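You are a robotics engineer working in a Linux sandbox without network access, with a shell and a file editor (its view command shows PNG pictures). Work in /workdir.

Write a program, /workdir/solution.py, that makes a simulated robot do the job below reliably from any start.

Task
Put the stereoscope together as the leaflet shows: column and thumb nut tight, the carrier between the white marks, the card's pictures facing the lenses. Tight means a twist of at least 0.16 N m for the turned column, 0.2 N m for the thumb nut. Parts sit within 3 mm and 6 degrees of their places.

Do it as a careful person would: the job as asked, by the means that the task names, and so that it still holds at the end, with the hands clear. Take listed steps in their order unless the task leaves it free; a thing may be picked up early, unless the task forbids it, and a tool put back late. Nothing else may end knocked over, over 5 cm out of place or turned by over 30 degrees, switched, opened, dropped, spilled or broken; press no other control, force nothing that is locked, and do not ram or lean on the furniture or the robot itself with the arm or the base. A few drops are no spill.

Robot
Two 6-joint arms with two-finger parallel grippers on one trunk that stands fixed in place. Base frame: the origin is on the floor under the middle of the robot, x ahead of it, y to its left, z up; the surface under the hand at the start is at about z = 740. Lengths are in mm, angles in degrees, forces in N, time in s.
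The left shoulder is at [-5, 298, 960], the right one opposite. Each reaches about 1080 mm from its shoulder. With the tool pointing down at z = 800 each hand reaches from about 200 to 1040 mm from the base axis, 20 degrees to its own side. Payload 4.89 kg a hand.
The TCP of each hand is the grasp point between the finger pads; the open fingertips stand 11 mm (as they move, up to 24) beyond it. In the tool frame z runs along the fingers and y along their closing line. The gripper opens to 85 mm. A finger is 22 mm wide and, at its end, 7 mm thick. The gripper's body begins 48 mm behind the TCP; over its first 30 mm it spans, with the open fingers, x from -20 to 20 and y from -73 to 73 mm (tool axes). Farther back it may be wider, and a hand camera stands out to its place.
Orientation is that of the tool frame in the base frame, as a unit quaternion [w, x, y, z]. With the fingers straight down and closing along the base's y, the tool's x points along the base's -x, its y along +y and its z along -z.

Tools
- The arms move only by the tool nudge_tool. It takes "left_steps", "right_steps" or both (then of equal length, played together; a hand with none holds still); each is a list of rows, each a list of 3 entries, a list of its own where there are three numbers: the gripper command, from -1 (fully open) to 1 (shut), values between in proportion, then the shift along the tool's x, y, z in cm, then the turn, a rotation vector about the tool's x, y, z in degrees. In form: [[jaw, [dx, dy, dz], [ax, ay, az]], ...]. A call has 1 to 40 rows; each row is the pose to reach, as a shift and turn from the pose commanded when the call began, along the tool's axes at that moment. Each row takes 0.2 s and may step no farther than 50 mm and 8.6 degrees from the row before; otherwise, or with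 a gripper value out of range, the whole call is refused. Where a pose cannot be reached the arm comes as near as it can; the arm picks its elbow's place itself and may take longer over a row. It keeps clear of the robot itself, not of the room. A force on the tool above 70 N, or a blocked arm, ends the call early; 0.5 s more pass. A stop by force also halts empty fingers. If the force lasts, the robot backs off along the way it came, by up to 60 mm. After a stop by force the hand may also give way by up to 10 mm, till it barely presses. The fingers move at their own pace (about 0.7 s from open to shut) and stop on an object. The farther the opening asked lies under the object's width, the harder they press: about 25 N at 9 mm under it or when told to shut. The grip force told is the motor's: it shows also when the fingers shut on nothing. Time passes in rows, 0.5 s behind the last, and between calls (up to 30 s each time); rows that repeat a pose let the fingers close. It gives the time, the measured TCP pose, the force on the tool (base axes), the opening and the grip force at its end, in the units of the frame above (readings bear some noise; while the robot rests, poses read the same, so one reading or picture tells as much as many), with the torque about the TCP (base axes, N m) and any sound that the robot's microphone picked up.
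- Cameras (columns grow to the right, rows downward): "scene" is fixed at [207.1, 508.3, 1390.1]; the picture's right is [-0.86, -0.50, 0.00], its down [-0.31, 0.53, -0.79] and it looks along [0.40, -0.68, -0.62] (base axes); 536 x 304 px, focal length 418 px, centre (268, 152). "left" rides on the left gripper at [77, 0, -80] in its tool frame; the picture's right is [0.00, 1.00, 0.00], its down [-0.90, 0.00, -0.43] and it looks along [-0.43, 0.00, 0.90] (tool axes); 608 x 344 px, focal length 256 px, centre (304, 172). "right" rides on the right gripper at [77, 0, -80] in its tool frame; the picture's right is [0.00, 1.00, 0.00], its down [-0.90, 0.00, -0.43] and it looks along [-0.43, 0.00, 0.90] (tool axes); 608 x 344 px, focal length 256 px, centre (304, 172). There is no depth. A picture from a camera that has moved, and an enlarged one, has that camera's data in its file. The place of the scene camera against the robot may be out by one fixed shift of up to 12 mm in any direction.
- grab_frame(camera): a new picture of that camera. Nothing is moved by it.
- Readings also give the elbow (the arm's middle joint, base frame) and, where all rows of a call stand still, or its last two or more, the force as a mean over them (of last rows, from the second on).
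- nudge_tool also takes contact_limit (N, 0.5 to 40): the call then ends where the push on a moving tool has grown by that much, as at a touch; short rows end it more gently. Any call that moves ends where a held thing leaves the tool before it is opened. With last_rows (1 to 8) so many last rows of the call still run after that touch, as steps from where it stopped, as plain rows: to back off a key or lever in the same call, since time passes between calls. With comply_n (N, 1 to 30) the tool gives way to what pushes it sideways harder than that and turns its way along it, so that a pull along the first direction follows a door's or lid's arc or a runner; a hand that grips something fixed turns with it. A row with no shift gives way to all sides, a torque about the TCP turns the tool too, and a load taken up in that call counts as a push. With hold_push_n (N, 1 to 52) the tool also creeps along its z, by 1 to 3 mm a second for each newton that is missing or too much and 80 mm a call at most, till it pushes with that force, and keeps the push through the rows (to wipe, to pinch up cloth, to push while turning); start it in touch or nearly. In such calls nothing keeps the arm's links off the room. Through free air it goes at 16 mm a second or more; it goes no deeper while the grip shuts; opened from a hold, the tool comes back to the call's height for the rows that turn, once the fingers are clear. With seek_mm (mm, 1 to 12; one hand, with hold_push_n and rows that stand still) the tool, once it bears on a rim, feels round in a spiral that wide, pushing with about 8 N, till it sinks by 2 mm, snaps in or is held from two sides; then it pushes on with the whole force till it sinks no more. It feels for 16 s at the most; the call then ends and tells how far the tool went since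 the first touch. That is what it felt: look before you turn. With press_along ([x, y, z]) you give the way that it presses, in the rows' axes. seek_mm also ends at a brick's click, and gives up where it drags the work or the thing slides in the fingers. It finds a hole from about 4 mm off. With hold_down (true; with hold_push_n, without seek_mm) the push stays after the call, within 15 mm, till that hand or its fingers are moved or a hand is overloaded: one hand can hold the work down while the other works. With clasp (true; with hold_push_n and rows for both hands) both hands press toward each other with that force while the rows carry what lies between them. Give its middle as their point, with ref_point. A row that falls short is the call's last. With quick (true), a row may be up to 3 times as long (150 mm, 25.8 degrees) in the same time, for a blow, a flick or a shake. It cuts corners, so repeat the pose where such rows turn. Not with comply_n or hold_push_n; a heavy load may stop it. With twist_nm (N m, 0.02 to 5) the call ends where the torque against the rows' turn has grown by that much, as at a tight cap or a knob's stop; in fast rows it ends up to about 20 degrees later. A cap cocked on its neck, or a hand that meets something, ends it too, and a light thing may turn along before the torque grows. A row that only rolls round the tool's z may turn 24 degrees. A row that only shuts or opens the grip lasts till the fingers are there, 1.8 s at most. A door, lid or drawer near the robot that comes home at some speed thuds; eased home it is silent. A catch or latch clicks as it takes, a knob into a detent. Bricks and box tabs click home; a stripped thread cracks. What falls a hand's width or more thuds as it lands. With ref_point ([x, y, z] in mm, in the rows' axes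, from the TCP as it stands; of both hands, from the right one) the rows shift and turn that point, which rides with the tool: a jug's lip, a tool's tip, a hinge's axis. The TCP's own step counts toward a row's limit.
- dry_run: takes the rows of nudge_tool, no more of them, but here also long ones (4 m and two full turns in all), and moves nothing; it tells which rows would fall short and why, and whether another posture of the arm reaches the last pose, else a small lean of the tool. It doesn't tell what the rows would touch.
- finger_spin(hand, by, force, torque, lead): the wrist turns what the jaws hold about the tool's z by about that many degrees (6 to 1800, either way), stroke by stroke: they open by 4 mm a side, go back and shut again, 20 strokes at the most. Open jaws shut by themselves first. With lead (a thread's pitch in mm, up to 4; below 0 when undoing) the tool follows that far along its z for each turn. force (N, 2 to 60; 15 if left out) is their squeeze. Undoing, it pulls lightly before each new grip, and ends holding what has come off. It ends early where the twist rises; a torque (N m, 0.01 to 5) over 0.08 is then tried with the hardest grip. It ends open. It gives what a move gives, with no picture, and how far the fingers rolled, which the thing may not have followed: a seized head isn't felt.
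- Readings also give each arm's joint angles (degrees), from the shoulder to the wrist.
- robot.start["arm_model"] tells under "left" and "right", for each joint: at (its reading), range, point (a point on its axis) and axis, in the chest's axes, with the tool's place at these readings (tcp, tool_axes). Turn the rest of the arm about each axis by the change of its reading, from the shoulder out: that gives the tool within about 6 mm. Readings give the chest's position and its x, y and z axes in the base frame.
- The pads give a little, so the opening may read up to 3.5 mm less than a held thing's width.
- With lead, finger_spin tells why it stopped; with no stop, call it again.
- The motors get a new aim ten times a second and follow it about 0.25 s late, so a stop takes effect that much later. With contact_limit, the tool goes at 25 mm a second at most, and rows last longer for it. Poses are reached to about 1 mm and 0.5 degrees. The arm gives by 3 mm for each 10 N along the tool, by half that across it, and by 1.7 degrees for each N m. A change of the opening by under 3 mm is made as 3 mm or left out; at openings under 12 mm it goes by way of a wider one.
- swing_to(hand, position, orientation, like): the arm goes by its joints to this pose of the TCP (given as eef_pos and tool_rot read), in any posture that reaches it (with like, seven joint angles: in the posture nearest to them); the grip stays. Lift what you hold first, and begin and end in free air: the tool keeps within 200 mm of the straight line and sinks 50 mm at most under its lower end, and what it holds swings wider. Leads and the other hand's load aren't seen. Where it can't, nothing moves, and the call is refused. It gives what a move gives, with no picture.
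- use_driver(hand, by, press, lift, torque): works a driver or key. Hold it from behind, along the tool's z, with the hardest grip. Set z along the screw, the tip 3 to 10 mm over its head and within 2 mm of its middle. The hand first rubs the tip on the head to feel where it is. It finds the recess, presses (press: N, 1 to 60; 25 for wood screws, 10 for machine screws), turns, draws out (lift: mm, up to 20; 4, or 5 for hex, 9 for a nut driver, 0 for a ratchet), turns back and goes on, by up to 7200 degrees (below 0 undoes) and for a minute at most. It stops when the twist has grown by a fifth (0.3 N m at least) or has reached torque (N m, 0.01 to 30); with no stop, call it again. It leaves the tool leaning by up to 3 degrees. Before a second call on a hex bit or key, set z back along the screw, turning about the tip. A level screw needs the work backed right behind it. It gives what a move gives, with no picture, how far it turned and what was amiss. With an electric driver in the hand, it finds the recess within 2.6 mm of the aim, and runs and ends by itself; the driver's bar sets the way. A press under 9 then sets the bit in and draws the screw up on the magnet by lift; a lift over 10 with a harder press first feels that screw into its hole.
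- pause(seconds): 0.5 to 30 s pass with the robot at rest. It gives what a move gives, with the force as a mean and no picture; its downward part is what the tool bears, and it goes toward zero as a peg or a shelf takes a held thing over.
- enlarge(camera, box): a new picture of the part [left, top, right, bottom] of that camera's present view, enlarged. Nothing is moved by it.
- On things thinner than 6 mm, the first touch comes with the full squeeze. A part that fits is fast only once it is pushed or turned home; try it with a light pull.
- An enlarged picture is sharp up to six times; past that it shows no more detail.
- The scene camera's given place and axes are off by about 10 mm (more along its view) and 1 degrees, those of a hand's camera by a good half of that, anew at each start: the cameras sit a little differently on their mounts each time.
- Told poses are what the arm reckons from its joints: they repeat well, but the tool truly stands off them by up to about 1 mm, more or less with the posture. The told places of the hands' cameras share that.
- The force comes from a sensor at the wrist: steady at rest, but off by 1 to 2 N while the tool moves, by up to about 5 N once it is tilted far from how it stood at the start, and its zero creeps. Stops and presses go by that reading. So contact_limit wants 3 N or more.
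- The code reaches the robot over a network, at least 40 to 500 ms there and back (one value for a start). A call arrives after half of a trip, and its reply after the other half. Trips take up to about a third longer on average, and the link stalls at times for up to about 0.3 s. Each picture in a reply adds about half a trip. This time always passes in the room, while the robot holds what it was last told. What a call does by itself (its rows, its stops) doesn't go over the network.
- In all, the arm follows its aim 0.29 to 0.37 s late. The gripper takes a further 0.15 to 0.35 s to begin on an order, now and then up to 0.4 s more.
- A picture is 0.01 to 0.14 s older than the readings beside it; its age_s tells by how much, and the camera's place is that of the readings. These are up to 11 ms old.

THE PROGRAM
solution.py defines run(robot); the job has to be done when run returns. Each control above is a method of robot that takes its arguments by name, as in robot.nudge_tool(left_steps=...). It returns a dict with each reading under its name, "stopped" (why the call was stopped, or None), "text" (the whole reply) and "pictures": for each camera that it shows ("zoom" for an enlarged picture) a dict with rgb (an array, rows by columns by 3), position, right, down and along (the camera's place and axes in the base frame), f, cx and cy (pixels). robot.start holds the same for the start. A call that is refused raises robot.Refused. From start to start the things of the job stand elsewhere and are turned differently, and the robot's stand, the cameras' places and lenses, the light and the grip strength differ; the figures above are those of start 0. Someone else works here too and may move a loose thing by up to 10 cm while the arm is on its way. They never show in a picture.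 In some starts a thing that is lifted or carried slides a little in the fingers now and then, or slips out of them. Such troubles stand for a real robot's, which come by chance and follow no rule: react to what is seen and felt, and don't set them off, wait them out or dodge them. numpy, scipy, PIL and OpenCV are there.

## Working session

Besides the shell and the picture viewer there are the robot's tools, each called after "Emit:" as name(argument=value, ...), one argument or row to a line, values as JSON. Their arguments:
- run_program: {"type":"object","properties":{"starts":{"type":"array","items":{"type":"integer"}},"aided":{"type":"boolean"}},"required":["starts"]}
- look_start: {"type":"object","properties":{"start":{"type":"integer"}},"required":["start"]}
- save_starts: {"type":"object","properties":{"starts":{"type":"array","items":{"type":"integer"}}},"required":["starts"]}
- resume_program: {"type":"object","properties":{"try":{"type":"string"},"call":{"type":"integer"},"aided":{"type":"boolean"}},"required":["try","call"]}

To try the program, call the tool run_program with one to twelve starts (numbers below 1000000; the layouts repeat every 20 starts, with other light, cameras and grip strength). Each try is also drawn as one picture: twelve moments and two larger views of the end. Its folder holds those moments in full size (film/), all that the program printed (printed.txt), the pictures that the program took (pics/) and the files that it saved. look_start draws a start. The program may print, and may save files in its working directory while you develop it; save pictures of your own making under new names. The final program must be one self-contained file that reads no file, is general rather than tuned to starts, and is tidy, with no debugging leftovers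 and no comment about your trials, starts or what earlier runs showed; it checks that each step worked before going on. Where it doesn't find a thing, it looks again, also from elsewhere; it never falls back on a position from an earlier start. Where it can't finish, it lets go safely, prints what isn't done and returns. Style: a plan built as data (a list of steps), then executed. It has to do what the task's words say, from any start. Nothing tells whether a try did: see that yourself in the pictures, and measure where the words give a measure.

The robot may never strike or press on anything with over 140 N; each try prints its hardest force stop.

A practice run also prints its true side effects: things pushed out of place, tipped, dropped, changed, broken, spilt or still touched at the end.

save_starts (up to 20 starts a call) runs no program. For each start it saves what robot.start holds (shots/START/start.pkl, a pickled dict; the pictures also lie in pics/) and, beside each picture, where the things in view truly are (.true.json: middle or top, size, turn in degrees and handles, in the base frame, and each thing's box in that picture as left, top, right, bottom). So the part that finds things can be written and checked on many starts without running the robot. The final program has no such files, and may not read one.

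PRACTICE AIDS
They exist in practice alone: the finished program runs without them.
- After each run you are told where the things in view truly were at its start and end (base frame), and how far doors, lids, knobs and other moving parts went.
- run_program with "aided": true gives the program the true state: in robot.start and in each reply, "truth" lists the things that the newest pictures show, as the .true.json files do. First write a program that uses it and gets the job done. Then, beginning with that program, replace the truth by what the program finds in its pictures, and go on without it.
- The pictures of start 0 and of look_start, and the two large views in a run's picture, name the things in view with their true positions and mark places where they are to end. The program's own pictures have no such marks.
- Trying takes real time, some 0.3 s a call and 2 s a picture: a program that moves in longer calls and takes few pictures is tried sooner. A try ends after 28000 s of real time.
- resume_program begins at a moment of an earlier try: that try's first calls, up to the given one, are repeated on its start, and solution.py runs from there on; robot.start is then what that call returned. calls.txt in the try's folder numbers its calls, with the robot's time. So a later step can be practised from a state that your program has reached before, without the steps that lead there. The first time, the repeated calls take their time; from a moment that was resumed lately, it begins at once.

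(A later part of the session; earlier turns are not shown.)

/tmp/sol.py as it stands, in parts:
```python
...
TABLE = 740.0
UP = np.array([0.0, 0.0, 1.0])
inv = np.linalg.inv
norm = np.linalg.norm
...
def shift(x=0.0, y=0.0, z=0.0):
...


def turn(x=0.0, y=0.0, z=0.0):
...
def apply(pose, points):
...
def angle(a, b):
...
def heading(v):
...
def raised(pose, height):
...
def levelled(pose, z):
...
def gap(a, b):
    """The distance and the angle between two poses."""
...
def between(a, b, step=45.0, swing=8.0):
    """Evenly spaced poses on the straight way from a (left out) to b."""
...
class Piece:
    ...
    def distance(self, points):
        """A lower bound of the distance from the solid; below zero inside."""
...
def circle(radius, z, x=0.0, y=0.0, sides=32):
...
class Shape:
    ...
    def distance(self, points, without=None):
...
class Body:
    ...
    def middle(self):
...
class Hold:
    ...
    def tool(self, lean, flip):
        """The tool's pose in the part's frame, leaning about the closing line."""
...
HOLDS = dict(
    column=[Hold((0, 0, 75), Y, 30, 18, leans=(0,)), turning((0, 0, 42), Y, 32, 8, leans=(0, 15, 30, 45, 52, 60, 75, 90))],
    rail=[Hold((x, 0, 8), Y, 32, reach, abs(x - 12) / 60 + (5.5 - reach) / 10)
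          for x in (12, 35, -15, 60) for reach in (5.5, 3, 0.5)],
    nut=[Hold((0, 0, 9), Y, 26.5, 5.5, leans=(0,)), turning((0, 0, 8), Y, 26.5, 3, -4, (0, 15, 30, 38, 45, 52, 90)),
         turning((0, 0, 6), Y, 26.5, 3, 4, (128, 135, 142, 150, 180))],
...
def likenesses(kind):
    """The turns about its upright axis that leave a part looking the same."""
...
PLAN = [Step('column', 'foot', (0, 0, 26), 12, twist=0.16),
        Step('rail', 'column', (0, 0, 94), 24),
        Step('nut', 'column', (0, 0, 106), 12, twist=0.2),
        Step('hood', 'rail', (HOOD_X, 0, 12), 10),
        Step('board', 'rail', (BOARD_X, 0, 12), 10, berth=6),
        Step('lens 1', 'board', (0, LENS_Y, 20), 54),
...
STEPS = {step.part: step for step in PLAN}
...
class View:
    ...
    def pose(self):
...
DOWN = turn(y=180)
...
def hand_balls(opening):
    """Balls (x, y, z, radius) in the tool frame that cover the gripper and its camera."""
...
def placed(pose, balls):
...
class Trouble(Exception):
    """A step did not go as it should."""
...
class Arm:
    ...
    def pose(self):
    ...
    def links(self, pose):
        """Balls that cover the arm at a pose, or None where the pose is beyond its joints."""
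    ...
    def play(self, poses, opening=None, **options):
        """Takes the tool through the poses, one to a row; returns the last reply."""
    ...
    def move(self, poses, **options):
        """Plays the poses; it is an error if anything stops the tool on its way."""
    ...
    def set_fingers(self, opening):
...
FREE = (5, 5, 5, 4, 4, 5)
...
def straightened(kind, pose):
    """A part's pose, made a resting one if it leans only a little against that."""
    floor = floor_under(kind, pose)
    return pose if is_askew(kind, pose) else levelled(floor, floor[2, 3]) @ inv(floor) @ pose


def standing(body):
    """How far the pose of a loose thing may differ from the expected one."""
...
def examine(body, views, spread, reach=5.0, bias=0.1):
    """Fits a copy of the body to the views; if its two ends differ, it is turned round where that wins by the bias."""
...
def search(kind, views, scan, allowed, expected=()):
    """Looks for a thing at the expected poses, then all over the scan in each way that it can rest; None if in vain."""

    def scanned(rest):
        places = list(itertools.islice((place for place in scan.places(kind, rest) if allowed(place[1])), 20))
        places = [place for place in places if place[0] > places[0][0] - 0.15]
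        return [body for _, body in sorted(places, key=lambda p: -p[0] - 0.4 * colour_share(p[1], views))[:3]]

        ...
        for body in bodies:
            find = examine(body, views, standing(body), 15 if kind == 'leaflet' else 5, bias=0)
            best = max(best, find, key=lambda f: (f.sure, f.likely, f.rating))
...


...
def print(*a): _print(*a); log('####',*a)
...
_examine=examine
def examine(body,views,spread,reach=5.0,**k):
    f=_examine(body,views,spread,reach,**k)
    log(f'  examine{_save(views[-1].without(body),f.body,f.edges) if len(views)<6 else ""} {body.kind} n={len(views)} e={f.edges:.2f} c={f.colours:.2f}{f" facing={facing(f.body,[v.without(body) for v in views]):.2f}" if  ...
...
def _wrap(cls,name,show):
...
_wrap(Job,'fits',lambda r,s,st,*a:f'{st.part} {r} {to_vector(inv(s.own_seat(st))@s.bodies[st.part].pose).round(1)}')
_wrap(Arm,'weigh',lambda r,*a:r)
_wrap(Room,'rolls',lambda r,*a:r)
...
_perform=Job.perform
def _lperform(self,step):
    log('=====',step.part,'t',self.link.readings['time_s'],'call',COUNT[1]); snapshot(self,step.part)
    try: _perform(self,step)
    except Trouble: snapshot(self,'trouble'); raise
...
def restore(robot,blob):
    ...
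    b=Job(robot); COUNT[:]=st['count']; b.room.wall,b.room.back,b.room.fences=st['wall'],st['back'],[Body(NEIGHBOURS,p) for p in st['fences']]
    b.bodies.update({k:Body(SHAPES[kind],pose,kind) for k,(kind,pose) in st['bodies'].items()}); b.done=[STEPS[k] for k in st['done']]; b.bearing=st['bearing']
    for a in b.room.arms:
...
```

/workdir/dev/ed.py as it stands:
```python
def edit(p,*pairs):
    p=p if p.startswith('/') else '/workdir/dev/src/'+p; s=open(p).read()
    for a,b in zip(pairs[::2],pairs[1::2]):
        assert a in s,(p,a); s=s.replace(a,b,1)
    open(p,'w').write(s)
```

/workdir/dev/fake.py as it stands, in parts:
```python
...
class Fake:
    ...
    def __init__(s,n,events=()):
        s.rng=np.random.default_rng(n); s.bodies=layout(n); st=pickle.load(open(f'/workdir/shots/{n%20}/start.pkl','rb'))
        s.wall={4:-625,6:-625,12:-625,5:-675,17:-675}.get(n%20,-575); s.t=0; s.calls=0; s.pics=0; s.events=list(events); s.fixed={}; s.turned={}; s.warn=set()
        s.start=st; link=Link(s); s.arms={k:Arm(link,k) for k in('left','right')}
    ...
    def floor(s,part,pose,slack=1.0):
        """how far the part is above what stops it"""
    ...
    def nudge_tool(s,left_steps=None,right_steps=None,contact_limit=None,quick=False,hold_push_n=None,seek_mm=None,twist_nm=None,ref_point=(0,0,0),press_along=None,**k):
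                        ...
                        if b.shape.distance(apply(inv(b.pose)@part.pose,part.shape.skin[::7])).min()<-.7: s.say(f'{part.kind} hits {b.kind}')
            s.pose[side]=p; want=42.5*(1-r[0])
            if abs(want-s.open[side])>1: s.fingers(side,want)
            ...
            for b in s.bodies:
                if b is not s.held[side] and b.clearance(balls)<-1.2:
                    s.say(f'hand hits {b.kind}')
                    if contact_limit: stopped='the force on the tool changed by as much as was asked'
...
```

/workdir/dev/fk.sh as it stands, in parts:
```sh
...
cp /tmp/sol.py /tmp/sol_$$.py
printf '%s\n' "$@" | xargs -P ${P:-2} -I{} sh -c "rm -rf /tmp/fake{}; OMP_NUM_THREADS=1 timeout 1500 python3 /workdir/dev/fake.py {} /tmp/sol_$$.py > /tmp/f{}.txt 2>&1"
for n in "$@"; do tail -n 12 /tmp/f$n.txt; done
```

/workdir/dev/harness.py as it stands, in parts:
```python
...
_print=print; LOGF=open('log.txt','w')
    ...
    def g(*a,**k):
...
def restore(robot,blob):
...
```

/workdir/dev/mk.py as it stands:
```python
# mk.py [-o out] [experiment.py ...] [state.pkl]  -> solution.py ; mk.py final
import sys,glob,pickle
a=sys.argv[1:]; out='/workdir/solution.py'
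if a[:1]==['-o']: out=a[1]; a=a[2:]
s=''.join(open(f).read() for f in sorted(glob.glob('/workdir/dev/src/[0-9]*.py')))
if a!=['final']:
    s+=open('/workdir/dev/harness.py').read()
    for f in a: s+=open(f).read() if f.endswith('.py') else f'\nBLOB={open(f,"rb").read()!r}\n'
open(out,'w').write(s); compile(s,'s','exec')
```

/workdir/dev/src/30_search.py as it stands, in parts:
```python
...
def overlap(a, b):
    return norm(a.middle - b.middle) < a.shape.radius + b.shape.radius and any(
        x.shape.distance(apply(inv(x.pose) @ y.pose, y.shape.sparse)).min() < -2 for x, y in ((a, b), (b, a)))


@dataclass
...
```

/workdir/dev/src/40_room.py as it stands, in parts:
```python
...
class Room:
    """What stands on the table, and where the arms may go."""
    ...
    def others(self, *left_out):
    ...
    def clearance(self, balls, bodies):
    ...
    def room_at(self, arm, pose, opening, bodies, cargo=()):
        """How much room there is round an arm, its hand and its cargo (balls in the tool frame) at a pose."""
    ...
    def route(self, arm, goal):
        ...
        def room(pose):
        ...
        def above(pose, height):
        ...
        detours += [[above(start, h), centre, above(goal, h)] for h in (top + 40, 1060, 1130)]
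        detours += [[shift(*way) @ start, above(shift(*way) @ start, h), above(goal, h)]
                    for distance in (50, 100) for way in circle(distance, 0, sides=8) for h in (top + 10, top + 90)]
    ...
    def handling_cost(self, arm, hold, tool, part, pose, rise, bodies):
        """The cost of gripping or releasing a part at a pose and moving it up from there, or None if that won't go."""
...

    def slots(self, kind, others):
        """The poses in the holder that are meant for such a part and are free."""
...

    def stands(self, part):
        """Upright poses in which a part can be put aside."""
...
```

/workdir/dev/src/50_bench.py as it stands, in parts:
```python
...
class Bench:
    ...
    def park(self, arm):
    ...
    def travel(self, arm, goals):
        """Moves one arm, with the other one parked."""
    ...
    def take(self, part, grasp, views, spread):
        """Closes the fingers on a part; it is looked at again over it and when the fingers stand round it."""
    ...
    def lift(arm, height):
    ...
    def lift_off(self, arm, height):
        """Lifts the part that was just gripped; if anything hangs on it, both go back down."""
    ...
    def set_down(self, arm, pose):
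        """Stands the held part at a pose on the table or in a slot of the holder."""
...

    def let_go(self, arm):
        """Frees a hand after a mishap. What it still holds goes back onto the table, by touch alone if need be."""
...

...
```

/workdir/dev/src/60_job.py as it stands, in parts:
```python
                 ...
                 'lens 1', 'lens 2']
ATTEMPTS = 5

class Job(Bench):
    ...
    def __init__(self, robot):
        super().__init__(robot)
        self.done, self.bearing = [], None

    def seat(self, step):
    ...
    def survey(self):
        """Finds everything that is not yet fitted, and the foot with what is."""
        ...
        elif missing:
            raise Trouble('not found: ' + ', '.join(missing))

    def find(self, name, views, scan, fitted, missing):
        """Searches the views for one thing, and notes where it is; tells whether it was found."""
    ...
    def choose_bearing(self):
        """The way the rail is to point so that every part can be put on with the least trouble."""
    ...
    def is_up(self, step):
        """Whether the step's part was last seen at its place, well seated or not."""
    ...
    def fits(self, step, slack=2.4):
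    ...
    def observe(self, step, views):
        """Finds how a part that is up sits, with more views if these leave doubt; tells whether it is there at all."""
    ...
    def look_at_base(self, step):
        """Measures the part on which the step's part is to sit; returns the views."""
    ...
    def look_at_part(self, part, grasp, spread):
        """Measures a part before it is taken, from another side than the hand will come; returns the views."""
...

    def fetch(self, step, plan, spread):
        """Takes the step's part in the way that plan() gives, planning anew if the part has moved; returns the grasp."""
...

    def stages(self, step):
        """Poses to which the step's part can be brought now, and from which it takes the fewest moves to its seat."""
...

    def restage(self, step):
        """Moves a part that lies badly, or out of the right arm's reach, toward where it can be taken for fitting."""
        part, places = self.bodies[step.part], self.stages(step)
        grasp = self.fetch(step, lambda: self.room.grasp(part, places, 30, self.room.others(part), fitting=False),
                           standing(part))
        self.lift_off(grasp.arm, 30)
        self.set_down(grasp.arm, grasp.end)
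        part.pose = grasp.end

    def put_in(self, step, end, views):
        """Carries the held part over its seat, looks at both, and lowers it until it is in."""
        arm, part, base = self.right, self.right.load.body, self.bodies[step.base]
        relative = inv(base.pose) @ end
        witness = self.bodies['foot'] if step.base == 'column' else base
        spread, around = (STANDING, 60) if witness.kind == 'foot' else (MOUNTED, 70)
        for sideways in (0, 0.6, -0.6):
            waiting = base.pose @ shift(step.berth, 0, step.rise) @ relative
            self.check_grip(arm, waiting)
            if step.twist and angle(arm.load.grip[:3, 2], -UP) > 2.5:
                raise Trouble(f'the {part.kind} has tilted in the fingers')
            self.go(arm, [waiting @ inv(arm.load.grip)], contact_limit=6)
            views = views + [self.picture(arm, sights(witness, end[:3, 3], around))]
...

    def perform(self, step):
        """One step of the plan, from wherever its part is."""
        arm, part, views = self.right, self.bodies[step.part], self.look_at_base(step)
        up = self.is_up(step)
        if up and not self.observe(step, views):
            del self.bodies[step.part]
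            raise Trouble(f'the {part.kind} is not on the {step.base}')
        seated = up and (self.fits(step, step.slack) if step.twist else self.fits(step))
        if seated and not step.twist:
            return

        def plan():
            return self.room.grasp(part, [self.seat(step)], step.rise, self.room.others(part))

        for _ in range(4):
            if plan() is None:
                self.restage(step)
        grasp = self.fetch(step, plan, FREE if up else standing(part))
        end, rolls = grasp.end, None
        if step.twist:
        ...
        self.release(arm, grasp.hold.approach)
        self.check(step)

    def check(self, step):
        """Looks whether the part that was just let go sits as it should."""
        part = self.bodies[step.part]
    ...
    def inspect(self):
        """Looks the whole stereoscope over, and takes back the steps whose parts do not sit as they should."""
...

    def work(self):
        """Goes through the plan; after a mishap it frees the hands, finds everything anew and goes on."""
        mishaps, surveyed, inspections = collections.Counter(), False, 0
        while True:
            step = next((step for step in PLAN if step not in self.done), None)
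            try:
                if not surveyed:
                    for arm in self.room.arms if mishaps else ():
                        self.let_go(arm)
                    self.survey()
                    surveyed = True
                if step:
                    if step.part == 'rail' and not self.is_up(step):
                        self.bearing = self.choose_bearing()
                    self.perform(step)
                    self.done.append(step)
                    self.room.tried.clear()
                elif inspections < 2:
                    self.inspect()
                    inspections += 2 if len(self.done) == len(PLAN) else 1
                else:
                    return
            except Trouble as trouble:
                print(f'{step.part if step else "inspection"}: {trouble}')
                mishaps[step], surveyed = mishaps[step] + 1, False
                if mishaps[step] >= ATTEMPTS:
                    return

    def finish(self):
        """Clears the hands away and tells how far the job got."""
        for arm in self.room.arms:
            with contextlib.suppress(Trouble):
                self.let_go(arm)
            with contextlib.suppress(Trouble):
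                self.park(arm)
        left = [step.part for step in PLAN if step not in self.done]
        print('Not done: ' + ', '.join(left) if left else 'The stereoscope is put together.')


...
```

```bash
cd /workdir; grep -v "    call" /tmp/fake4/log.txt | sed -n '/#### lens 1: the right/,$p' | head -30 | cut -c1-220;  grep -v "    call" /tmp/fake1/log.txt | sed -n '/#### nut: the right/,$p' | head -40 | cut -c1-220; ls /tmp/fake4/*.pkl
```

```text
#### lens 1: the right arm was stopped (the held thing left the tool)
  examine foot n=8 e=0.85 c=0.80 d=[ 0.2  0.1 -0.2  0.   0.  -0.1] at=[ 608.2 -160.   740. ] yaw=-18.1 tilt=0.0 ERR=[ 0.3 -0.  -0. ] T-183/0
  follow_rail: at=[ 608.1 -160.   860. ] yaw=-20.0 tilt=0.5 ERR=[ 0.4 -0.5  0.1] T-20/0 cpu=3.1
  examine holder n=8 e=0.68 c=0.74 d=[ 0.3  0.1  0.1 -0.1 -0.1 -0. ] at=[ 728.  -466.8  740.4] yaw=-4.1 tilt=0.3 ERR=[-0.1  0.3  0.4] T-94/0
  examine leaflet n=8 e=0.87 c=0.96 d=[-0.1 -0.   0.3 -0.   0.   0. ] at=[ 900.6 -168.3  740.8] yaw=0.9 tilt=0.1 ERR=[-0.7  0.4  1.1] T-89/0
  examine carrier n=8 e=0.73 c=0.89 d=[-0.   0.   0.2  0.  -0.   0. ] at=[769.9  99.  740.2] yaw=0.1 tilt=0.1 ERR=[-0.1 -0.   0.2] T0/0
  examine fin n=8 e=0.82 c=0.87 d=[ 0.2  0.1 -0.1  0.  -0.   0.2] at=[ 764.  -116.1  739.8] yaw=8.0 tilt=0.0 ERR=[ 0.  -0.1 -0.2] T8/0
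  examine card n=8 e=0.75 c=0.79 facing=3.00 d=[ 0.2  0.1  0.1  0.  -0.1 -0. ] at=[ 763.6 -470.8  746.3] yaw=-4.5 tilt=0.6 ERR=[ 1.  -0.5  0.8] T-4/0
  examine lens n=8 e=0.08 c=0.37 d=[ 1.8 -2.2  0.1 -0.1  0.2 -0.5] at=[ 698.7 -422.3  746.5] yaw=-4.6 tilt=0.3 ERR=[ 8.8 86.7  0.5] T-4/0
  examine lens n=8 e=0.09 c=0.36 d=[ 2.9 -2.9  0.1 -0.1  0.4 -0.5] at=[ 698.9 -422.4  746.2] yaw=-4.6 tilt=0.4 ERR=[ 9.1 86.7  0.2] T-4/0
  examine lens n=8 e=0.68 c=0.95 d=[ 0.5  0.1  0.2 -0.1  0.1 -0.6] at=[ 690.3 -509.1  746.6] yaw=-4.7 tilt=0.4 ERR=[0.2 0.1 0.6] T-4/0
  examine lens n=8 e=0.81 c=0.94 d=[ 0.2  0.  -0.3  0.3  0.3 -1.2] at=[ 690.3 -509.1  746.4] yaw=-5.9 tilt=0.1 ERR=[ 0.3 -0.1  0.4] T-4/0
  survey: wall -626.0 mount [-1.9   0.38 -4.81  0.04  0.08  0.46] cpu=8.5
===== lens 1 t 429.2 call 216
  confirm#45 board n=2 0.71 last=0.66 d=[ 0.1 -0.2  0.4 -0.   0.2  0. ] at=[ 528.2 -130.9  872.4] yaw=160.0 tilt=0.2 ERR=[0.1 0.1 0.4] T-200/0
#### lens 1: there is no way to take the lens
  examine foot n=8 e=0.86 c=0.81 d=[ 0.  -0.1 -0.  -0.   0.  -0.1] at=[ 608.3 -160.1  740. ] yaw=-18.2 tilt=0.0 ERR=[ 0.3 -0.1 -0. ] T-183/0
  follow_rail: at=[ 608.1 -160.1  860.2] yaw=-20.0 tilt=0.4 ERR=[ 0.5 -0.6  0.2] T-20/0 cpu=4.0
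  examine holder n=8 e=0.68 c=0.74 d=[ 0.1  0.  -0.  -0.  -0.1  0. ] at=[ 728.1 -466.8  740.3] yaw=-4.1 tilt=0.4 ERR=[0.  0.3 0.3] T-94/0
  examine leaflet n=8 e=0.87 c=0.97 d=[-0.1 -0.2  0.1 -0.   0.   0. ] at=[ 900.5 -168.5  740.9] yaw=0.9 tilt=0.1 ERR=[-0.7  0.3  1.2] T-89/0
  examine carrier n=8 e=0.73 c=0.89 d=[ 0. -0.  0.  0.  0.  0.] at=[769.9  99.  740.2] yaw=0.1 tilt=0.1 ERR=[-0.1 -0.1  0.2] T0/0
  examine fin n=8 e=0.82 c=0.88 d=[-0.  -0.1  0.1 -0.   0.  -0. ] at=[ 764.  -116.2  739.9] yaw=8.0 tilt=0.0 ERR=[ 0.  -0.2 -0.1] T8/0
  examine card n=8 e=0.75 c=0.79 facing=3.00 d=[ 0.1  0.1  0.  -0.1 -0.  -0.1] at=[ 763.7 -470.7  746.3] yaw=-4.6 tilt=0.7 ERR=[ 1.1 -0.3  0.8] T-4/0
  examine lens n=8 e=0.69 c=0.95 d=[ 0.2 -0.1  0.  -0.1 -0.1  0.3] at=[ 690.5 -509.2  746.7] yaw=-4.5 tilt=0.5 ERR=[0.3 0.1 0.7] T-4/0
  examine lens n=8 e=0.82 c=0.92 d=[ 0.1 -0.5 -0.3 -0.2  0.2  0.7] at=[ 690.3 -509.6  746.1] yaw=-5.2 tilt=0.3 ERR=[ 0.5 -0.5  0.1] T-4/0
  survey: wall -626.0 mount [-1.9   0.38 -4.81  0.04  0.08  0.46] cpu=9.4
===== lens 1 t 463.4 call 237
  confirm#46 board n=2 0.71 last=0.67 d=[ 0.1 -0.   0.5 -0.   0.2 -0. ] at=[ 528.2 -130.9  872.5] yaw=160.1 tilt=0.2 ERR=[0.1 0.1 0.5] T-200/0
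#### lens 1: there is no way to take the lens
  examine foot n=8 e=0.85 c=0.80 d=[-0.   0.1 -0.   0.   0.  -0.3] at=[ 608.3 -160.   739.9] yaw=-18.5 tilt=0.0 ERR=[ 0.3 -0.  -0.1] T-183/0
#### nut: the right arm was stopped (the held thing left the tool)
  examine foot n=8 e=0.85 c=0.82 d=[ 0.3 -0.  -0.1  0.  -0.  -0. ] at=[ 572.2 -172.1  740.1] yaw=-18.5 tilt=0.0 ERR=[ 0.2 -0.1  0.1] T-26/0
  follow_rail: at=[ 572.1 -172.   860.4] yaw=119.9 tilt=0.2 ERR=[ 0.1 -0.3  0.4] T-240/0 cpu=3.7
  examine holder n=8 e=0.60 c=0.67 d=[ 0.2 -0.1  0.1 -0.1 -0.   0. ] at=[ 762.8 -449.9  740.5] yaw=-11.1 tilt=0.3 ERR=[-0.2  0.2  0.5] T-101/0
  examine leaflet n=8 e=0.87 c=0.96 d=[ 0.  -0.1  0.1 -0.1  0.  -0. ] at=[ 952.7 -242.   740.4] yaw=-1.2 tilt=0.1 ERR=[-0.8  0.3  0.9] T-91/0
  examine hood n=8 e=0.85 c=0.90 d=[-0.2 -0.1  0.2 -0.   0.  -0. ] at=[574.1 178.7 740.5] yaw=108.9 tilt=0.1 ERR=[ 0.1 -0.2  0.2] T-251/0
  examine nut n=8 e=0.02 c=0.02 d=[   0.1    0.9   14.  -180.    -0.    -0. ] at=[ 534.3 -301.2  754.2] yaw=-17.1 tilt=180.0 ERR=[-115.7   -1.2    0.2] T10/180
  examine nut n=8 e=0.74 c=0.89 d=[-0.6 -1.2 -0.8 -0.   0.  -0.1] at=[ 650.1 -300.   739.2] yaw=-15.1 tilt=0.0 ERR=[ 0.1  0.  -0.8] T10/180
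  examine carrier n=8 e=0.76 c=0.91 d=[ 0.1 -0.1 -0.  -0.  -0.  -0. ] at=[827.1  79.8 740.2] yaw=-27.0 tilt=0.0 ERR=[ 0.1 -0.2  0.2] T-27/0
  examine board n=8 e=0.70 c=0.91 d=[ 0.2  0.1 -0.1 -0.  -0.1  0. ] at=[798.3 -88.2 739.8] yaw=-51.0 tilt=0.1 ERR=[ 0.2 -0.1 -0.2] T-51/0
  examine fin n=8 e=0.77 c=0.91 d=[ 0.1  0.1  0.2 -0.1 -0.  -0.2] at=[ 748.2 -218.2  740. ] yaw=-93.4 tilt=0.3 ERR=[ 0.3 -0.2 -0. ] T87/0
  examine card n=8 e=0.79 c=0.80 facing=2.51 d=[ 0.1 -0.1  0.2  0.  -0.1  0. ] at=[ 797.2 -457.5  747.2] yaw=-11.4 tilt=0.5 ERR=[ 0.3 -0.1  1.7] T-11/0
  examine lens n=8 e=0.65 c=0.95 d=[-0.2  0.1  0.2  0.1  0.3  0.5] at=[ 736.3 -398.3  747.4] yaw=-12.1 tilt=0.8 ERR=[-0.3  0.5  1.3] T-11/0
  examine lens n=8 e=0.66 c=0.94 d=[ 0.2  0.   0.1 -0.1 -0.1 -0.1] at=[ 719.1 -486.8  746.8] yaw=-12.5 tilt=0.1 ERR=[0.1 0.2 0.8] T-11/0
  survey: wall -575.0 mount [-1.59  1.64  1.11  0.04 -0.    0.16] cpu=12.1
===== nut t 249.8 call 127
  confirm#22 column n=2 0.71 last=0.69 d=[ 0.   0.1 -0.1 -0.1 -0.  -0.1] at=[ 572.  -172.   765.9] yaw=172.3 tilt=0.1 ERR=[-0.  -0.1 -0.1] T-221/0
#### nut: there is no way to take the nut
  examine foot n=8 e=0.85 c=0.82 d=[ 0.   0.  -0.1  0.  -0.  -0. ] at=[ 572.2 -172.1  740.1] yaw=-18.5 tilt=0.0 ERR=[ 0.2 -0.1  0.1] T-26/0
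  follow_rail: at=[ 572.1 -172.   860.3] yaw=119.9 tilt=0.2 ERR=[ 0.  -0.4  0.3] T-240/0 cpu=3.2
  examine holder n=8 e=0.60 c=0.66 d=[-0.  -0.   0.1 -0.  -0.   0. ] at=[ 762.8 -449.9  740.5] yaw=-11.1 tilt=0.3 ERR=[-0.2  0.1  0.5] T-101/0
  examine leaflet n=8 e=0.87 c=0.96 d=[ 0. -0.  0. -0.  0. -0.] at=[ 952.7 -242.1  740.4] yaw=-1.2 tilt=0.2 ERR=[-0.7  0.3  0.9] T-91/0
  examine hood n=8 e=0.85 c=0.89 d=[ 0.  0.  0. -0.  0. -0.] at=[574.1 178.7 740.5] yaw=108.9 tilt=0.2 ERR=[ 0.  -0.2  0.2] T-251/0
  examine nut n=8 e=0.75 c=0.90 d=[ 0.  -0.  -0.3 -0.  -0.  -0. ] at=[ 650.1 -300.   738.9] yaw=-15.1 tilt=0.0 ERR=[ 0.1 -0.  -1.1] T10/180
  examine carrier n=8 e=0.76 c=0.91 d=[ 0.1 -0.  -0.   0.  -0.  -0. ] at=[827.1  79.8 740.1] yaw=-27.0 tilt=0.1 ERR=[ 0.1 -0.2  0.1] T-27/0
  examine board n=8 e=0.70 c=0.92 d=[ 0. -0. -0. -0. -0. -0.] at=[798.3 -88.2 739.8] yaw=-51.0 tilt=0.1 ERR=[ 0.2 -0.1 -0.2] T-51/0
  examine fin n=8 e=0.78 c=0.90 d=[-0.   0.   0.  -0.1 -0.   0.1] at=[ 748.2 -218.1  740. ] yaw=-93.3 tilt=0.3 ERR=[ 0.4 -0.1 -0. ] T87/0
  examine card n=8 e=0.79 c=0.80 facing=2.51 d=[ 0.   0.   0.1  0.  -0.1  0. ] at=[ 797.2 -457.5  747.3] yaw=-11.4 tilt=0.5 ERR=[ 0.3 -0.1  1.8] T-11/0
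  examine lens n=8 e=0.66 c=0.95 d=[ 0.2  0.   0.2  0.  -0.2 -0.3] at=[ 736.5 -398.4  747.5] yaw=-12.4 tilt=0.6 ERR=[-0.2  0.5  1.5] T-11/0
  examine lens n=8 e=0.67 c=0.94 d=[-0.  -0.1  0.1 -0.   0.  -0.1] at=[ 719.  -486.9  746.9] yaw=-12.5 tilt=0.1 ERR=[0.1 0.  0.9] T-11/0
  survey: wall -575.0 mount [-1.59  1.64  1.11  0.04 -0.    0.16] cpu=9.4
===== nut t 284.4 call 148
  confirm#23 column n=2 0.73 last=0.71 d=[ 0.  -0.1  0.1 -0.1 -0.   0.1] at=[ 572.  -172.   766.1] yaw=172.4 tilt=0.1 ERR=[ 0.  -0.1  0.1] T-221/0
#### nut: there is no way to take the nut
  examine foot n=8 e=0.85 c=0.80 d=[ 0.  -0.  -0.   0.  -0.  -0.1] at=[ 572.3 -172.1  740.1] yaw=-18.5 tilt=0.0 ERR=[ 0.3 -0.1  0.1] T-26/0
  follow_rail: at=[ 572.1 -172.   860.3] yaw=119.9 tilt=0.2 ERR=[ 0.1 -0.4  0.3] T-240/0 cpu=3.5
  examine holder n=8 e=0.60 c=0.67 d=[ 0.  0.  0. -0. -0. -0.] at=[ 762.8 -449.9  740.5] yaw=-11.1 tilt=0.3 ERR=[-0.2  0.2  0.5] T-101/0
  examine leaflet n=8 e=0.87 c=0.96 d=[-0.1  0.1  0.1 -0.   0.  -0. ] at=[ 952.6 -242.   740.5] yaw=-1.2 tilt=0.2 ERR=[-0.8  0.4  0.9] T-91/0
  examine hood n=8 e=0.85 c=0.89 d=[-0.1  0.   0.  -0.   0.  -0. ] at=[574.1 178.7 740.5] yaw=108.9 tilt=0.2 ERR=[ 0.  -0.2  0.3] T-251/0
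  examine nut n=8 e=0.75 c=0.91 d=[-0.  -0.1 -0.2 -0.  -0.  -0. ] at=[ 650.1 -300.1  738.7] yaw=-15.2 tilt=0.0 ERR=[ 0.1 -0.1 -1.3] T10/180
/tmp/fake4/state_023_column.pkl
/tmp/fake4/state_061_rail.pkl
/tmp/fake4/state_087_nut.pkl
/tmp/fake4/state_130_hood.pkl
/tmp/fake4/state_131_hood.pkl
/tmp/fake4/state_155_board.pkl
/tmp/fake4/state_156_board.pkl
/tmp/fake4/state_181_lens1.pkl
/tmp/fake4/state_183_lens1.pkl
/tmp/fake4/state_199_trouble.pkl
/tmp/fake4/state_211_lens2.pkl
/tmp/fake4/state_216_lens1.pkl
/tmp/fake4/state_220_trouble.pkl
/tmp/fake4/state_237_lens1.pkl
/tmp/fake4/state_239_fin.pkl
/tmp/fake4/state_241_trouble.pkl
/tmp/fake4/state_258_lens1.pkl
/tmp/fake4/state_262_trouble.pkl
/tmp/fake4/state_271_carrier.pkl
/tmp/fake4/state_279_lens1.pkl
/tmp/fake4/state_283_trouble.pkl
/tmp/fake4/state_296_card.pkl
/tmp/fake4/state_324_inspect.pkl
/tmp/fake4/tcps.pkl
```

```bash
cd /workdir; cat > /tmp/ed7.py <<'EOF'
exec(open('/workdir/dev/ed.py').read())
edit('30_search.py','''    return norm(a.middle - b.middle) < a.shape.radius + b.shape.radius and any(
        x.shape.distance(apply(inv(x.pose) @ y.pose, y.shape.sparse)).min() < -2 for x, y in ((a, b), (b, a)))
''','''    return norm(a.middle - b.middle) < a.shape.radius + b.shape.radius and any(
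        x.shape.distance(apply(inv(x.pose) @ y.pose, [*y.shape.sparse, y.shape.middle])).min() < -1.5
        for x, y in ((a, b), (b, a)))
''')
EOF
python3 /tmp/ed7.py
cat > dev/st.py <<'EOF'
# load a state for offline planning:  j=load(path)
import sys,glob,pickle,time,os
os.makedirs('/tmp/st',exist_ok=True); os.chdir('/tmp/st')
exec(compile(''.join(open(f).read() for f in sorted(glob.glob('/workdir/dev/src/[0-9]*.py')))+open('/workdir/dev/harness.py').read(),'src','exec'))
def load(p):
    class R: start=pickle.load(open('/workdir/shots/1/start.pkl','rb')); Refused=Exception
    return restore(R,open(p,'rb').read())
def G(g): return None if g is None else f'{g.arm.side} {HOLDS_OF(g)} lean {g.lean} cost {g.cost:.2f} end={g.end[:3,3].round()} yaw {heading(g.end[:3,0]):.0f} tilt {angle(g.end[:3,2],UP):.0f}'
def HOLDS_OF(g): return (g.hold.point,g.hold.reach)
EOF
ls /tmp/fake1/*nut*.pkl; cat > /tmp/dbg.py <<'EOF'
exec(open('/workdir/dev/st.py').read())
j=load('/tmp/fake1/state_127_nut.pkl'); step=STEPS['nut']; part=j.bodies['nut']; others=j.room.others(part)
_print(part.pose, j.room.stands(part))
arm=j.right; hold=HOLDS['nut'][1]
for lean in (30,45,-30,-45):
  for t in likenesses('nut'):
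    at=part.pose@t@hold.tool(lean,1)
    _print(lean,round(heading(t[:3,0])),arm.links(at) is not None,[round(j.room.room_at(arm,p,hold.approach,others),1) for p in (at,raised(at,30),at@shift(z=-70))],j.room.handling_cost(arm,hold,hold.tool(lean,1),part,part.pose@t,30,others))
EOF
python3 /tmp/dbg.py
```

```text
/tmp/fake1/state_090_nut.pkl
/tmp/fake1/state_091_nut.pkl
/tmp/fake1/state_127_nut.pkl
/tmp/fake1/state_148_nut.pkl
/tmp/fake1/state_169_nut.pkl
/tmp/fake1/state_190_nut.pkl
[[   0.97    0.26    0.    650.11]
 [  -0.26    0.97    0.   -299.97]
 [  -0.     -0.      1.    739.24]
 [   0.      0.      0.      1.  ]] [array([[  1.,   0.,   0., 640.],
       [  0.,   1.,   0., -35.],
       [  0.,   0.,   1., 740.],
       [  0.,   0.,   0.,   1.]])]
30 0 True [np.float64(-9.4), np.float64(16.9), np.float64(36.0)] None
30 30 True [np.float64(-2.3), np.float64(11.2), np.float64(29.5)] None
30 60 True [np.float64(1.2), np.float64(-2.4), np.float64(15.3)] None
30 90 True [np.float64(-2.9), np.float64(-14.9), np.float64(-8.0)] None
30 120 True [np.float64(-31.4), np.float64(-20.0), np.float64(-7.0)] None
30 150 True [np.float64(-36.8), np.float64(-20.0), np.float64(-8.3)] None
30 180 True [np.float64(-10.2), np.float64(-20.0), np.float64(-8.0)] None
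30 -150 True [np.float64(3.5), np.float64(-3.7), np.float64(8.1)] None
30 -120 True [np.float64(0.0), np.float64(3.8), np.float64(-6.7)] None
30 -90 True [np.float64(-17.6), np.float64(-17.6), np.float64(-42.7)] None
30 -60 True [np.float64(-21.9), np.float64(-21.9), np.float64(-49.6)] None
30 -30 True [np.float64(-10.8), np.float64(2.0), np.float64(-19.5)] None
45 0 True [np.float64(2.2), np.float64(26.9), np.float64(9.9)] None
45 30 True [np.float64(0.6), np.float64(23.8), np.float64(24.0)] None
45 60 True [np.float64(-7.7), np.float64(12.5), np.float64(28.6)] None
45 90 True [np.float64(-1.8), np.float64(-3.4), np.float64(5.9)] None
45 120 True [np.float64(-29.4), np.float64(-21.4), np.float64(-18.1)] None
45 150 True [np.float64(-37.1), np.float64(-25.5), np.float64(-18.0)] None
45 180 False [-100.0, -100.0, -100.0] None
45 -150 False [-100.0, -100.0, -100.0] None
45 -120 True [np.float64(-17.3), np.float64(-17.3), np.float64(-36.6)] None
45 -90 True [np.float64(-57.0), np.float64(-57.0), np.float64(-91.8)] None
45 -60 True [np.float64(-67.7), np.float64(-67.7), np.float64(-108.0)] None
45 -30 True [np.float64(-34.6), np.float64(-34.6), np.float64(-66.0)] None
-30 0 True [np.float64(-20.0), np.float64(-20.0), np.float64(-8.0)] None
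-30 30 True [np.float64(-20.0), np.float64(-3.7), np.float64(8.1)] None
-30 60 True [np.float64(-17.3), np.float64(2.8), np.float64(-6.7)] None
-30 90 True [np.float64(-17.6), np.float64(-17.6), np.float64(-42.7)] None
-30 120 True [np.float64(-21.9), np.float64(-21.9), np.float64(-49.6)] None
-30 150 True [np.float64(-22.0), np.float64(-3.4), np.float64(-19.5)] None
-30 180 False [-100.0, -100.0, -100.0] None
-30 -150 False [-100.0, -100.0, -100.0] None
-30 -120 True [np.float64(-20.1), np.float64(-2.4), np.float64(15.3)] None
-30 -90 True [np.float64(-20.0), np.float64(-14.9), np.float64(-8.0)] None
-30 -60 True [np.float64(-31.4), np.float64(-20.0), np.float64(-7.0)] None
-30 -30 True [np.float64(-36.8), np.float64(-20.0), np.float64(-8.3)] None
-45 0 False [-100.0, -100.0, -100.0] None
-45 30 False [-100.0, -100.0, -100.0] None
-45 60 True [np.float64(-17.3), np.float64(-17.3), np.float64(-36.6)] None
-45 90 True [np.float64(-57.0), np.float64(-57.0), np.float64(-91.8)] None
-45 120 True [np.float64(-67.7), np.float64(-67.7), np.float64(-108.0)] None
-45 150 True [np.float64(-34.6), np.float64(-34.6), np.float64(-66.0)] None
-45 180 False [-100.0, -100.0, -100.0] None
-45 -150 False [-100.0, -100.0, -100.0] None
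-45 -120 True [np.float64(-20.9), np.float64(-21.1), np.float64(18.1)] None
-45 -90 True [np.float64(-6.7), np.float64(-3.4), np.float64(5.9)] None
-45 -60 True [np.float64(-29.4), np.float64(-21.4), np.float64(-18.1)] None
-45 -30 True [np.float64(-37.1), np.float64(-25.5), np.float64(-18.0)] None
```

```bash
cd /workdir; cat > /tmp/ed8.py <<'EOF'
exec(open('/workdir/dev/ed.py').read())
edit('30_search.py','levelled(floor, floor[2, 3]) @ inv(floor)','levelled(floor, max(floor[2, 3], TABLE)) @ inv(floor)')
EOF
python3 /tmp/ed8.py; python3 dev/mk.py -o /tmp/sol.py; rm -rf /tmp/fake1 /tmp/fake4; (OMP_NUM_THREADS=1 timeout 570 python3 dev/fake.py 1 /tmp/sol.py "drop('nut',2,650,-300,10)" "drop('board',1,835,-136,30)" > /tmp/f1.txt 2>&1 &  OMP_NUM_THREADS=1 timeout 570 python3 dev/fake.py 4 /tmp/sol.py "drop('lens',1,650,-300,100)" "drop('fin',1,700,-136,200)" "drop('carrier',1,600,-236,80)" > /tmp/f4.txt 2>&1; wait); tail -n 20 /tmp/f1.txt /tmp/f4.txt
```

```text
==> /tmp/f1.txt <==
FAKE drop nut [ 650. -300.  747.] call 110
nut: the right arm was stopped (the held thing left the tool)
nut: there is no free way for the right arm
nut: there is no free way for the right arm
nut: there is no free way for the right arm
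nut: there is no free way for the right arm
Not done: nut, hood, board, lens 1, lens 2, fin, carrier, card
FAKE END 1 placed 2 sim 536 calls 281 pics 97 cpu 118 []

==> /tmp/f4.txt <==
FAKE drop lens [ 650. -300.  743.] call 199
lens 1: the right arm was stopped (the held thing left the tool)
FAKE drop fin [ 700. -136.  747.] call 330
fin: the right arm was stopped (the held thing left the tool)
fin: there is no way to take the fin
fin: there is no way to take the fin
fin: there is no way to take the fin
fin: there is no way to take the fin
Not done: fin, carrier, card
FAKE END 4 placed 7 sim 796 calls 416 pics 148 cpu 145 []
```

```bash
cd /workdir; cat > /tmp/ed9.py <<'EOF'
exec(open('/workdir/dev/ed.py').read())
edit('40_room.py','''        detours += [[shift(*way) @ start,''','''        backed = [pose @ shift(z=-100) for pose in (start, goal)]
        detours += [[backed[0], above(backed[0], h), above(backed[1], h), backed[1]] for h in (top + 90, top + 220)]
        detours += [[shift(*way) @ start,''',
'''    def slots(''','''    def drag(self, part):
        """How to slide a cramped part into the open: an arm, its pose with the shut fingertips on the part, and a shift."""
        bodies, balls = self.others(part), part.balls()
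        taken = np.vstack([apply(body.pose, body.shape.skin[::5]) for body in bodies if body not in self.fences])[:, :2]
        room = min(3.0, *(body.clearance(balls) for body in bodies)) - 2

        def openness(way):
            points = balls[:, :2] + way[:2]
            return (min(70, cdist(points, taken).min(), (points[:, 1].min() - self.wall) / 2, points[:, 0].min() - 360)
                    - 0.1 * norm(way) - 0.08 * norm(points.mean(0) - (570, -150)))

        ways = sorted(np.vstack([circle(distance, 0, sides=16) for distance in (60, 100, 150)]), key=openness)[:-25:-1]
        ways = [way for way in ways if all(body.clearance(balls + np.r_[way * share, 0]) > room
                                           for share in np.linspace(0.1, 1, 10) for body in bodies)]
        top = apply(part.pose, part.shape.skin[part.shape.skin_normals @ part.pose[2, :3] > 0.85])
        top = top[np.argsort(norm(top[:, :2] - part.middle[:2], axis=1))]
        for way, spot, lean, arm in itertools.product(ways[:5], top[:len(top) // 2:1 + len(top) // 8], (0, 30, 45, 58),
                                                      self.arms):
            for bearing, roll in itertools.product(range(0, 360, 30), (0, 180, 90, -90) if lean else [0]):
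                axes = turn(z=bearing) @ turn(y=lean) @ DOWN @ turn(z=roll)
                hand = placed(axes, hand_balls(0))
                hand[:, 2] -= hand[:, 3]
                pose = shift(*spot - hand[hand[:, 2] < hand[:, 2].min() + 0.3, :3].mean(0)) @ axes
                poses = [pose, raised(pose, 12), raised(pose, 12) @ shift(z=-self.HOVER)]
                poses += [shift(*way * share) @ pose for share in (0.33, 0.67, 1)]
                if all(self.room_at(arm, there, 0, bodies) > 1.4 for there in poses):
                    return arm, pose, way
        raise Trouble(f'there is no way to get at the {part.kind}')

    def slots(''')
edit('50_bench.py','''    def let_go(''','''    def slide(self, arm, touch, goal):
        """Presses the fingertips on what lies under them at the pose touch, and slides it along to the goal."""
        self.travel(arm, [raised(touch, 12) @ shift(z=-Room.HOVER)])
        arm.move(between(arm.pose, raised(touch, 12), 10), contact_limit=5)
        if not arm.play(between(arm.pose, raised(touch, -6), 1.5), contact_limit=3)['stopped']:
            raise Trouble('the fingertips met nothing to slide')
        arm.move(between(arm.pose, goal @ inv(touch) @ arm.pose, 6, 3), hold_push_n=4,
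                 press_along=(-UP @ arm.pose[:3, :3]).tolist())
        self.lift(arm, 15)

    def let_go(''')
edit('60_job.py','''        part, places = self.bodies[step.part], self.stages(step)
        grasp = self.fetch(step, lambda: self.room.grasp(part, places, 30, self.room.others(part), fitting=False),
                           standing(part))
        self.lift_off(grasp.arm, 30)
''','''        part, places = self.bodies[step.part], self.stages(step)

        def plan():
            return self.room.grasp(part, places, 30, self.room.others(part), fitting=False)

        if plan() is None:
            return self.free(part)
        grasp = self.fetch(step, plan, standing(part))
        self.lift_off(grasp.arm, 30)
''','''    def restage(''','''    def free(self, part):
        """Slides a part that no hand can get round into the open, and finds it there."""
        arm, touch, way = self.room.drag(part)
        arm.set_fingers(0)
        self.slide(arm, touch, shift(*way) @ touch)
        part.pose = shift(*way) @ part.pose
        self.survey()

    def restage(''')
edit('/workdir/dev/fake.py',"""            s.pose[side]=p; want""","""            elif hold_push_n:
                if s.pressed: s.pressed.pose=p@inv(was)@s.pressed.pose
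            else: s.pressed=None
            s.pose[side]=p; want""",
"""                if b is not s.held[side] and b.clearance(balls)<-1.2:
""","""                if contact_limit==3 and part is None and b.clearance(balls)<.5:
                    s.pressed=b; stopped='the force on the tool changed by as much as was asked'; print('FAKE presses on',b.kind)
                elif b is not s.held[side] and b.clearance(balls)<-1.2:
""","s.t=0; s.calls=0","s.t=0; s.pressed=None; s.calls=0")
EOF
python3 /tmp/ed9.py; grep -n "self.bodies\[name\] = body" -B3 -A3 dev/src/60_job.py
```

```text
69-        body = search(kind, views, scan, allowed, [p for p in expected if allowed(Body(SHAPES[kind], p))])
70-        if body is None:
71-            return False
72:        self.bodies[name] = body
73-        if name == 'foot' and earlier and apart(body.pose, earlier.pose) > 3:
74-            self.move_along(fitted, shift(*(body.pose - earlier.pose)[:2, 3]))
75-        if name == 'foot' and 'rail' in fitted:
```

```bash
cd /workdir; cat > /tmp/ed10.py <<'EOF'
exec(open('/workdir/dev/ed.py').read())
s=open('/workdir/dev/src/60_job.py').read()
old=s[s.index('    def fetch'):s.index('    def stages')]
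edit('60_job.py',old,'''    def fetch(self, part, plan, spread):
        """Takes a part in the way that plan() gives, planning anew if it has moved; returns the grasp, if there is one."""
        for _ in range(3):
            grasp, before = plan(), part.pose
            if grasp is None:
                return None
            views = self.look_at_part(part, grasp, spread)
            if max(gap(before, part.pose)) < 3.5:
                self.take(part, replace(grasp, start=part.pose @ inv(before) @ grasp.start), views, spread)
                return grasp
        raise Trouble(f'the {part.kind} is somewhere else at each look')

''')
s=open('/workdir/dev/src/60_job.py').read()
old=s[s.index('    def free'):s.index('    def put_in')]
edit('60_job.py',old,'''    def restage(self, step):
        """Moves a part that lies badly, or out of the right arm's reach, toward where it can be taken for fitting."""
        part, places = self.bodies[step.part], self.stages(step)

        def plan():
            return self.room.grasp(part, places, 30, self.room.others(part), fitting=False)

        if plan() is None:
            self.free(part)
        elif grasp := self.fetch(part, plan, standing(part)):
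            self.lift_off(grasp.arm, 30)
            self.set_down(grasp.arm, grasp.end)
            part.pose = grasp.end

    def free(self, part):
        """Slides a part that no hand can get round into the open."""
        arm, touch, way = self.room.drag(part)
        self.slide(arm, touch, shift(*way) @ touch)
        part.pose, self.surveyed = shift(*way) @ part.pose, False

''')
s=open('/workdir/dev/src/60_job.py').read()
old=s[s.index('    def perform'):s.index('        end, rolls = grasp.end')]
edit('60_job.py',old,'''    def perform(self, step):
        """One step of the plan, or a move that prepares it; tells whether the step is done."""
        arm, part, up = self.right, self.bodies[step.part], self.is_up(step)

        def plan():
            return self.room.grasp(part, [self.seat(step)], step.rise, self.room.others(part))

        views = self.look_at_base(step) if up or plan() else []
        if up and not self.observe(step, views):
            del self.bodies[step.part]
            raise Trouble(f'the {part.kind} is not on the {step.base}')
        seated = up and (self.fits(step, step.slack) if step.twist else self.fits(step))
        if seated and not step.twist:
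            return True
        grasp = views and self.fetch(part, plan, FREE if up else standing(part))
        if not grasp:
            self.restage(step)
            return False
''','''        self.check(step)

''','''        self.check(step)
        return True

''')
s=open('/workdir/dev/src/60_job.py').read()
old=s[s.index('    def work'):s.index('    def finish')]
edit('60_job.py',old,'''    def work(self):
        """Goes through the plan, then inspects the result; after a mishap it finds everything anew and goes on."""
        attempts = collections.Counter()
        while True:
            step = next((step for step in PLAN if step not in self.done), None)
            attempts[step] += 1
            if attempts[step] > ATTEMPTS:
                return
            try:
                if not self.surveyed:
                    self.survey()
                if step is None:
                    self.inspect()
                    if len(self.done) == len(PLAN):
                        return
                elif self.perform(step):
                    self.done.append(step)
                    self.room.tried.clear()
            except Trouble as trouble:
                print(f'{step.part if step else "inspection"}: {trouble}')
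                self.surveyed = False
                self.free_hands()

    def free_hands(self):
        for arm in self.room.arms:
            with contextlib.suppress(Trouble):
                self.let_go(arm)

''','''        for arm in self.room.arms:
            with contextlib.suppress(Trouble):
                self.let_go(arm)
            with contextlib.suppress(Trouble):
                self.park(arm)
''','''        self.free_hands()
        for arm in self.room.arms:
            with contextlib.suppress(Trouble):
                self.park(arm)
''','ATTEMPTS = 5','ATTEMPTS = 10','self.done, self.bearing = [], None','self.done, self.bearing, self.surveyed = [], None, False',
'''            raise Trouble('not found: ' + ', '.join(missing))
''','''            raise Trouble('not found: ' + ', '.join(missing))
        self.surveyed = True
''','''        arm, part, up = self.right, self.bodies[step.part], self.is_up(step)

''','''        arm, part, up = self.right, self.bodies[step.part], self.is_up(step)
        if step.part == 'rail' and not up:
            self.bearing = self.choose_bearing()

''')
edit('50_bench.py','''        self.travel(arm, [raised(touch, 12) @ shift(z=-Room.HOVER)])
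''','''        arm.set_fingers(0)
        self.travel(arm, [raised(touch, 12) @ shift(z=-Room.HOVER)])
''')
edit('30_search.py','else 5, bias=0)','else 5, 0.1 * (bodies is first))')
edit('/workdir/dev/harness.py','try: _perform(self,step)','try: return _perform(self,step)',
"_wrap(Arm,'weigh'","_wrap(Room,'drag',lambda r,s,p:f'{r[0].side} at {r[1][:3,3].round()} z {r[1][:3,2]} way {r[2]}')\n_wrap(Job,'stages',lambda r,*a:f'{len(r)} {[(round(heading(p[:3,1])),round(angle(p[:3,2],UP))) for p in r]}')\n_wrap(Arm,'weigh'",
"b.bearing=st['bearing']","b.bearing=st['bearing']; b.surveyed=True")
EOF
python3 /tmp/ed10.py;  python3 dev/mk.py -o /tmp/sol.py; rm -rf /tmp/fake1 /tmp/fake4; (OMP_NUM_THREADS=1 timeout 570 python3 dev/fake.py 1 /tmp/sol.py "drop('nut',2,650,-300,10)" "drop('board',1,835,-136,30)" > /tmp/f1.txt 2>&1 &  OMP_NUM_THREADS=1 timeout 570 python3 dev/fake.py 4 /tmp/sol.py "drop('lens',1,650,-300,100)" "drop('fin',1,700,-136,200)" "drop('carrier',1,600,-236,80)" > /tmp/f4.txt 2>&1; wait); tail -n 20 /tmp/f1.txt /tmp/f4.txt
```

```text
==> /tmp/f1.txt <==
  File "/workdir/dev/fake.py", line 178, in <module>
    try: runpy.run_path(sys.argv[2])['run'](r)
         ~~~~~~~~~~~~~~~~~~~~~~~~~~~~~~~~~~^^^
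  File "/tmp/sol.py", line 2027, in run
    job.work()
    ~~~~~~~~^^
  File "/tmp/sol.py", line 1996, in work
    self.survey()
    ~~~~~~~~~~~^^
  File "/tmp/sol.py", line 2082, in g
    t=time.process_time(); r=f(*a,**k); log(f'  {name}:',show(r,*a),f'cpu={time.process_time()-t:.1f}' if time.process_time()-t>2 else ''); return r
                             ~^^^^^^^^
  File "/tmp/sol.py", line 1727, in survey
    if self.find(name, views, scan, fitted, missing):
       ~~~~~~~~~^^^^^^^^^^^^^^^^^^^^^^^^^^^^^^^^^^^^
  File "/tmp/sol.py", line 1757, in find
    body = search(kind, views, scan, allowed, [p for p in expected if allowed(Body(SHAPES[kind], p))])
  File "/tmp/sol.py", line 1155, in search
    find = examine(body, views, standing(body), 15 if kind == 'leaflet' else 5, 0.1 * (bodies is first))
TypeError: examine() takes from 3 to 4 positional arguments but 5 were given

==> /tmp/f4.txt <==
  File "/workdir/dev/fake.py", line 178, in <module>
    try: runpy.run_path(sys.argv[2])['run'](r)
         ~~~~~~~~~~~~~~~~~~~~~~~~~~~~~~~~~~^^^
  File "/tmp/sol.py", line 2027, in run
    job.work()
    ~~~~~~~~^^
  File "/tmp/sol.py", line 1996, in work
    self.survey()
    ~~~~~~~~~~~^^
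  File "/tmp/sol.py", line 2082, in g
    t=time.process_time(); r=f(*a,**k); log(f'  {name}:',show(r,*a),f'cpu={time.process_time()-t:.1f}' if time.process_time()-t>2 else ''); return r
                             ~^^^^^^^^
  File "/tmp/sol.py", line 1727, in survey
    if self.find(name, views, scan, fitted, missing):
       ~~~~~~~~~^^^^^^^^^^^^^^^^^^^^^^^^^^^^^^^^^^^^
  File "/tmp/sol.py", line 1757, in find
    body = search(kind, views, scan, allowed, [p for p in expected if allowed(Body(SHAPES[kind], p))])
  File "/tmp/sol.py", line 1155, in search
    find = examine(body, views, standing(body), 15 if kind == 'leaflet' else 5, 0.1 * (bodies is first))
TypeError: examine() takes from 3 to 4 positional arguments but 5 were given
```

```bash
cd /workdir; cat > /tmp/ed11.py <<'EOF'
exec(open('/workdir/dev/ed.py').read())
edit('60_job.py','''                self.surveyed = False
                self.free_hands()
''','''                self.surveyed = False
''','''                if not self.surveyed:
''','''                if not self.surveyed:
                    self.free_hands()
''')
edit('/workdir/dev/harness.py','def examine(body,views,spread,reach=5.0,**k):\n    f=_examine(body,views,spread,reach,**k)','def examine(body,views,*a,**k):\n    f=_examine(body,views,*a,**k)')
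EOF
python3 /tmp/ed11.py;  python3 dev/mk.py -o /tmp/sol.py; rm -rf /tmp/fake1 /tmp/fake4; (OMP_NUM_THREADS=1 timeout 570 python3 dev/fake.py 1 /tmp/sol.py "drop('nut',2,650,-300,10)" "drop('board',1,835,-136,30)" > /tmp/f1.txt 2>&1 &  OMP_NUM_THREADS=1 timeout 570 python3 dev/fake.py 4 /tmp/sol.py "drop('lens',1,650,-300,100)" "drop('fin',1,700,-136,200)" "drop('carrier',1,600,-236,80)" > /tmp/f4.txt 2>&1; wait); tail -n 20 /tmp/f1.txt /tmp/f4.txt
```

```text
==> /tmp/f1.txt <==
FAKE drop nut [ 650. -300.  747.] call 110
nut: the right arm was stopped (the held thing left the tool)
FAKE: nut hits rail call 171
FAKE: nut hits foot call 172
FAKE: hand hits foot call 172
FAKE: hand hits rail call 172
FAKE: hand hits column call 172
nut: nudge_tool was refused: step [  -0.25    0.2  -129.16    0.01    0.11    0.  ]
FAKE: column hits rail call 177
nut: the column is not where it was
nut: the column is not where it was
nut: the column is not where it was
nut: the column is not where it was
nut: the column is not where it was
nut: the column is not where it was
nut: the column is not where it was
Not done: nut, hood, board, lens 1, lens 2, fin, carrier, card
FAKE END 1 placed 1 sim 610 calls 325 pics 128 cpu 173 ['column hits rail', 'hand hits column', 'hand hits foot', 'hand hits rail', 'nut hits foot', 'nut hits rail']

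==> /tmp/f4.txt <==
FAKE drop lens [ 650. -300.  743.] call 199
lens 1: the right arm was stopped (the held thing left the tool)
FAKE drop fin [ 700. -136.  747.] call 332
fin: the right arm was stopped (the held thing left the tool)
FAKE presses on fin
FAKE: beyond the joints call 357
FAKE drop carrier [ 600. -236.  753.] call 464
carrier: the right arm was stopped (the held thing left the tool)
FAKE presses on carrier
The stereoscope is put together.
FAKE END 4 placed 10 sim 1177 calls 611 pics 200 cpu 150 ['beyond the joints']
```

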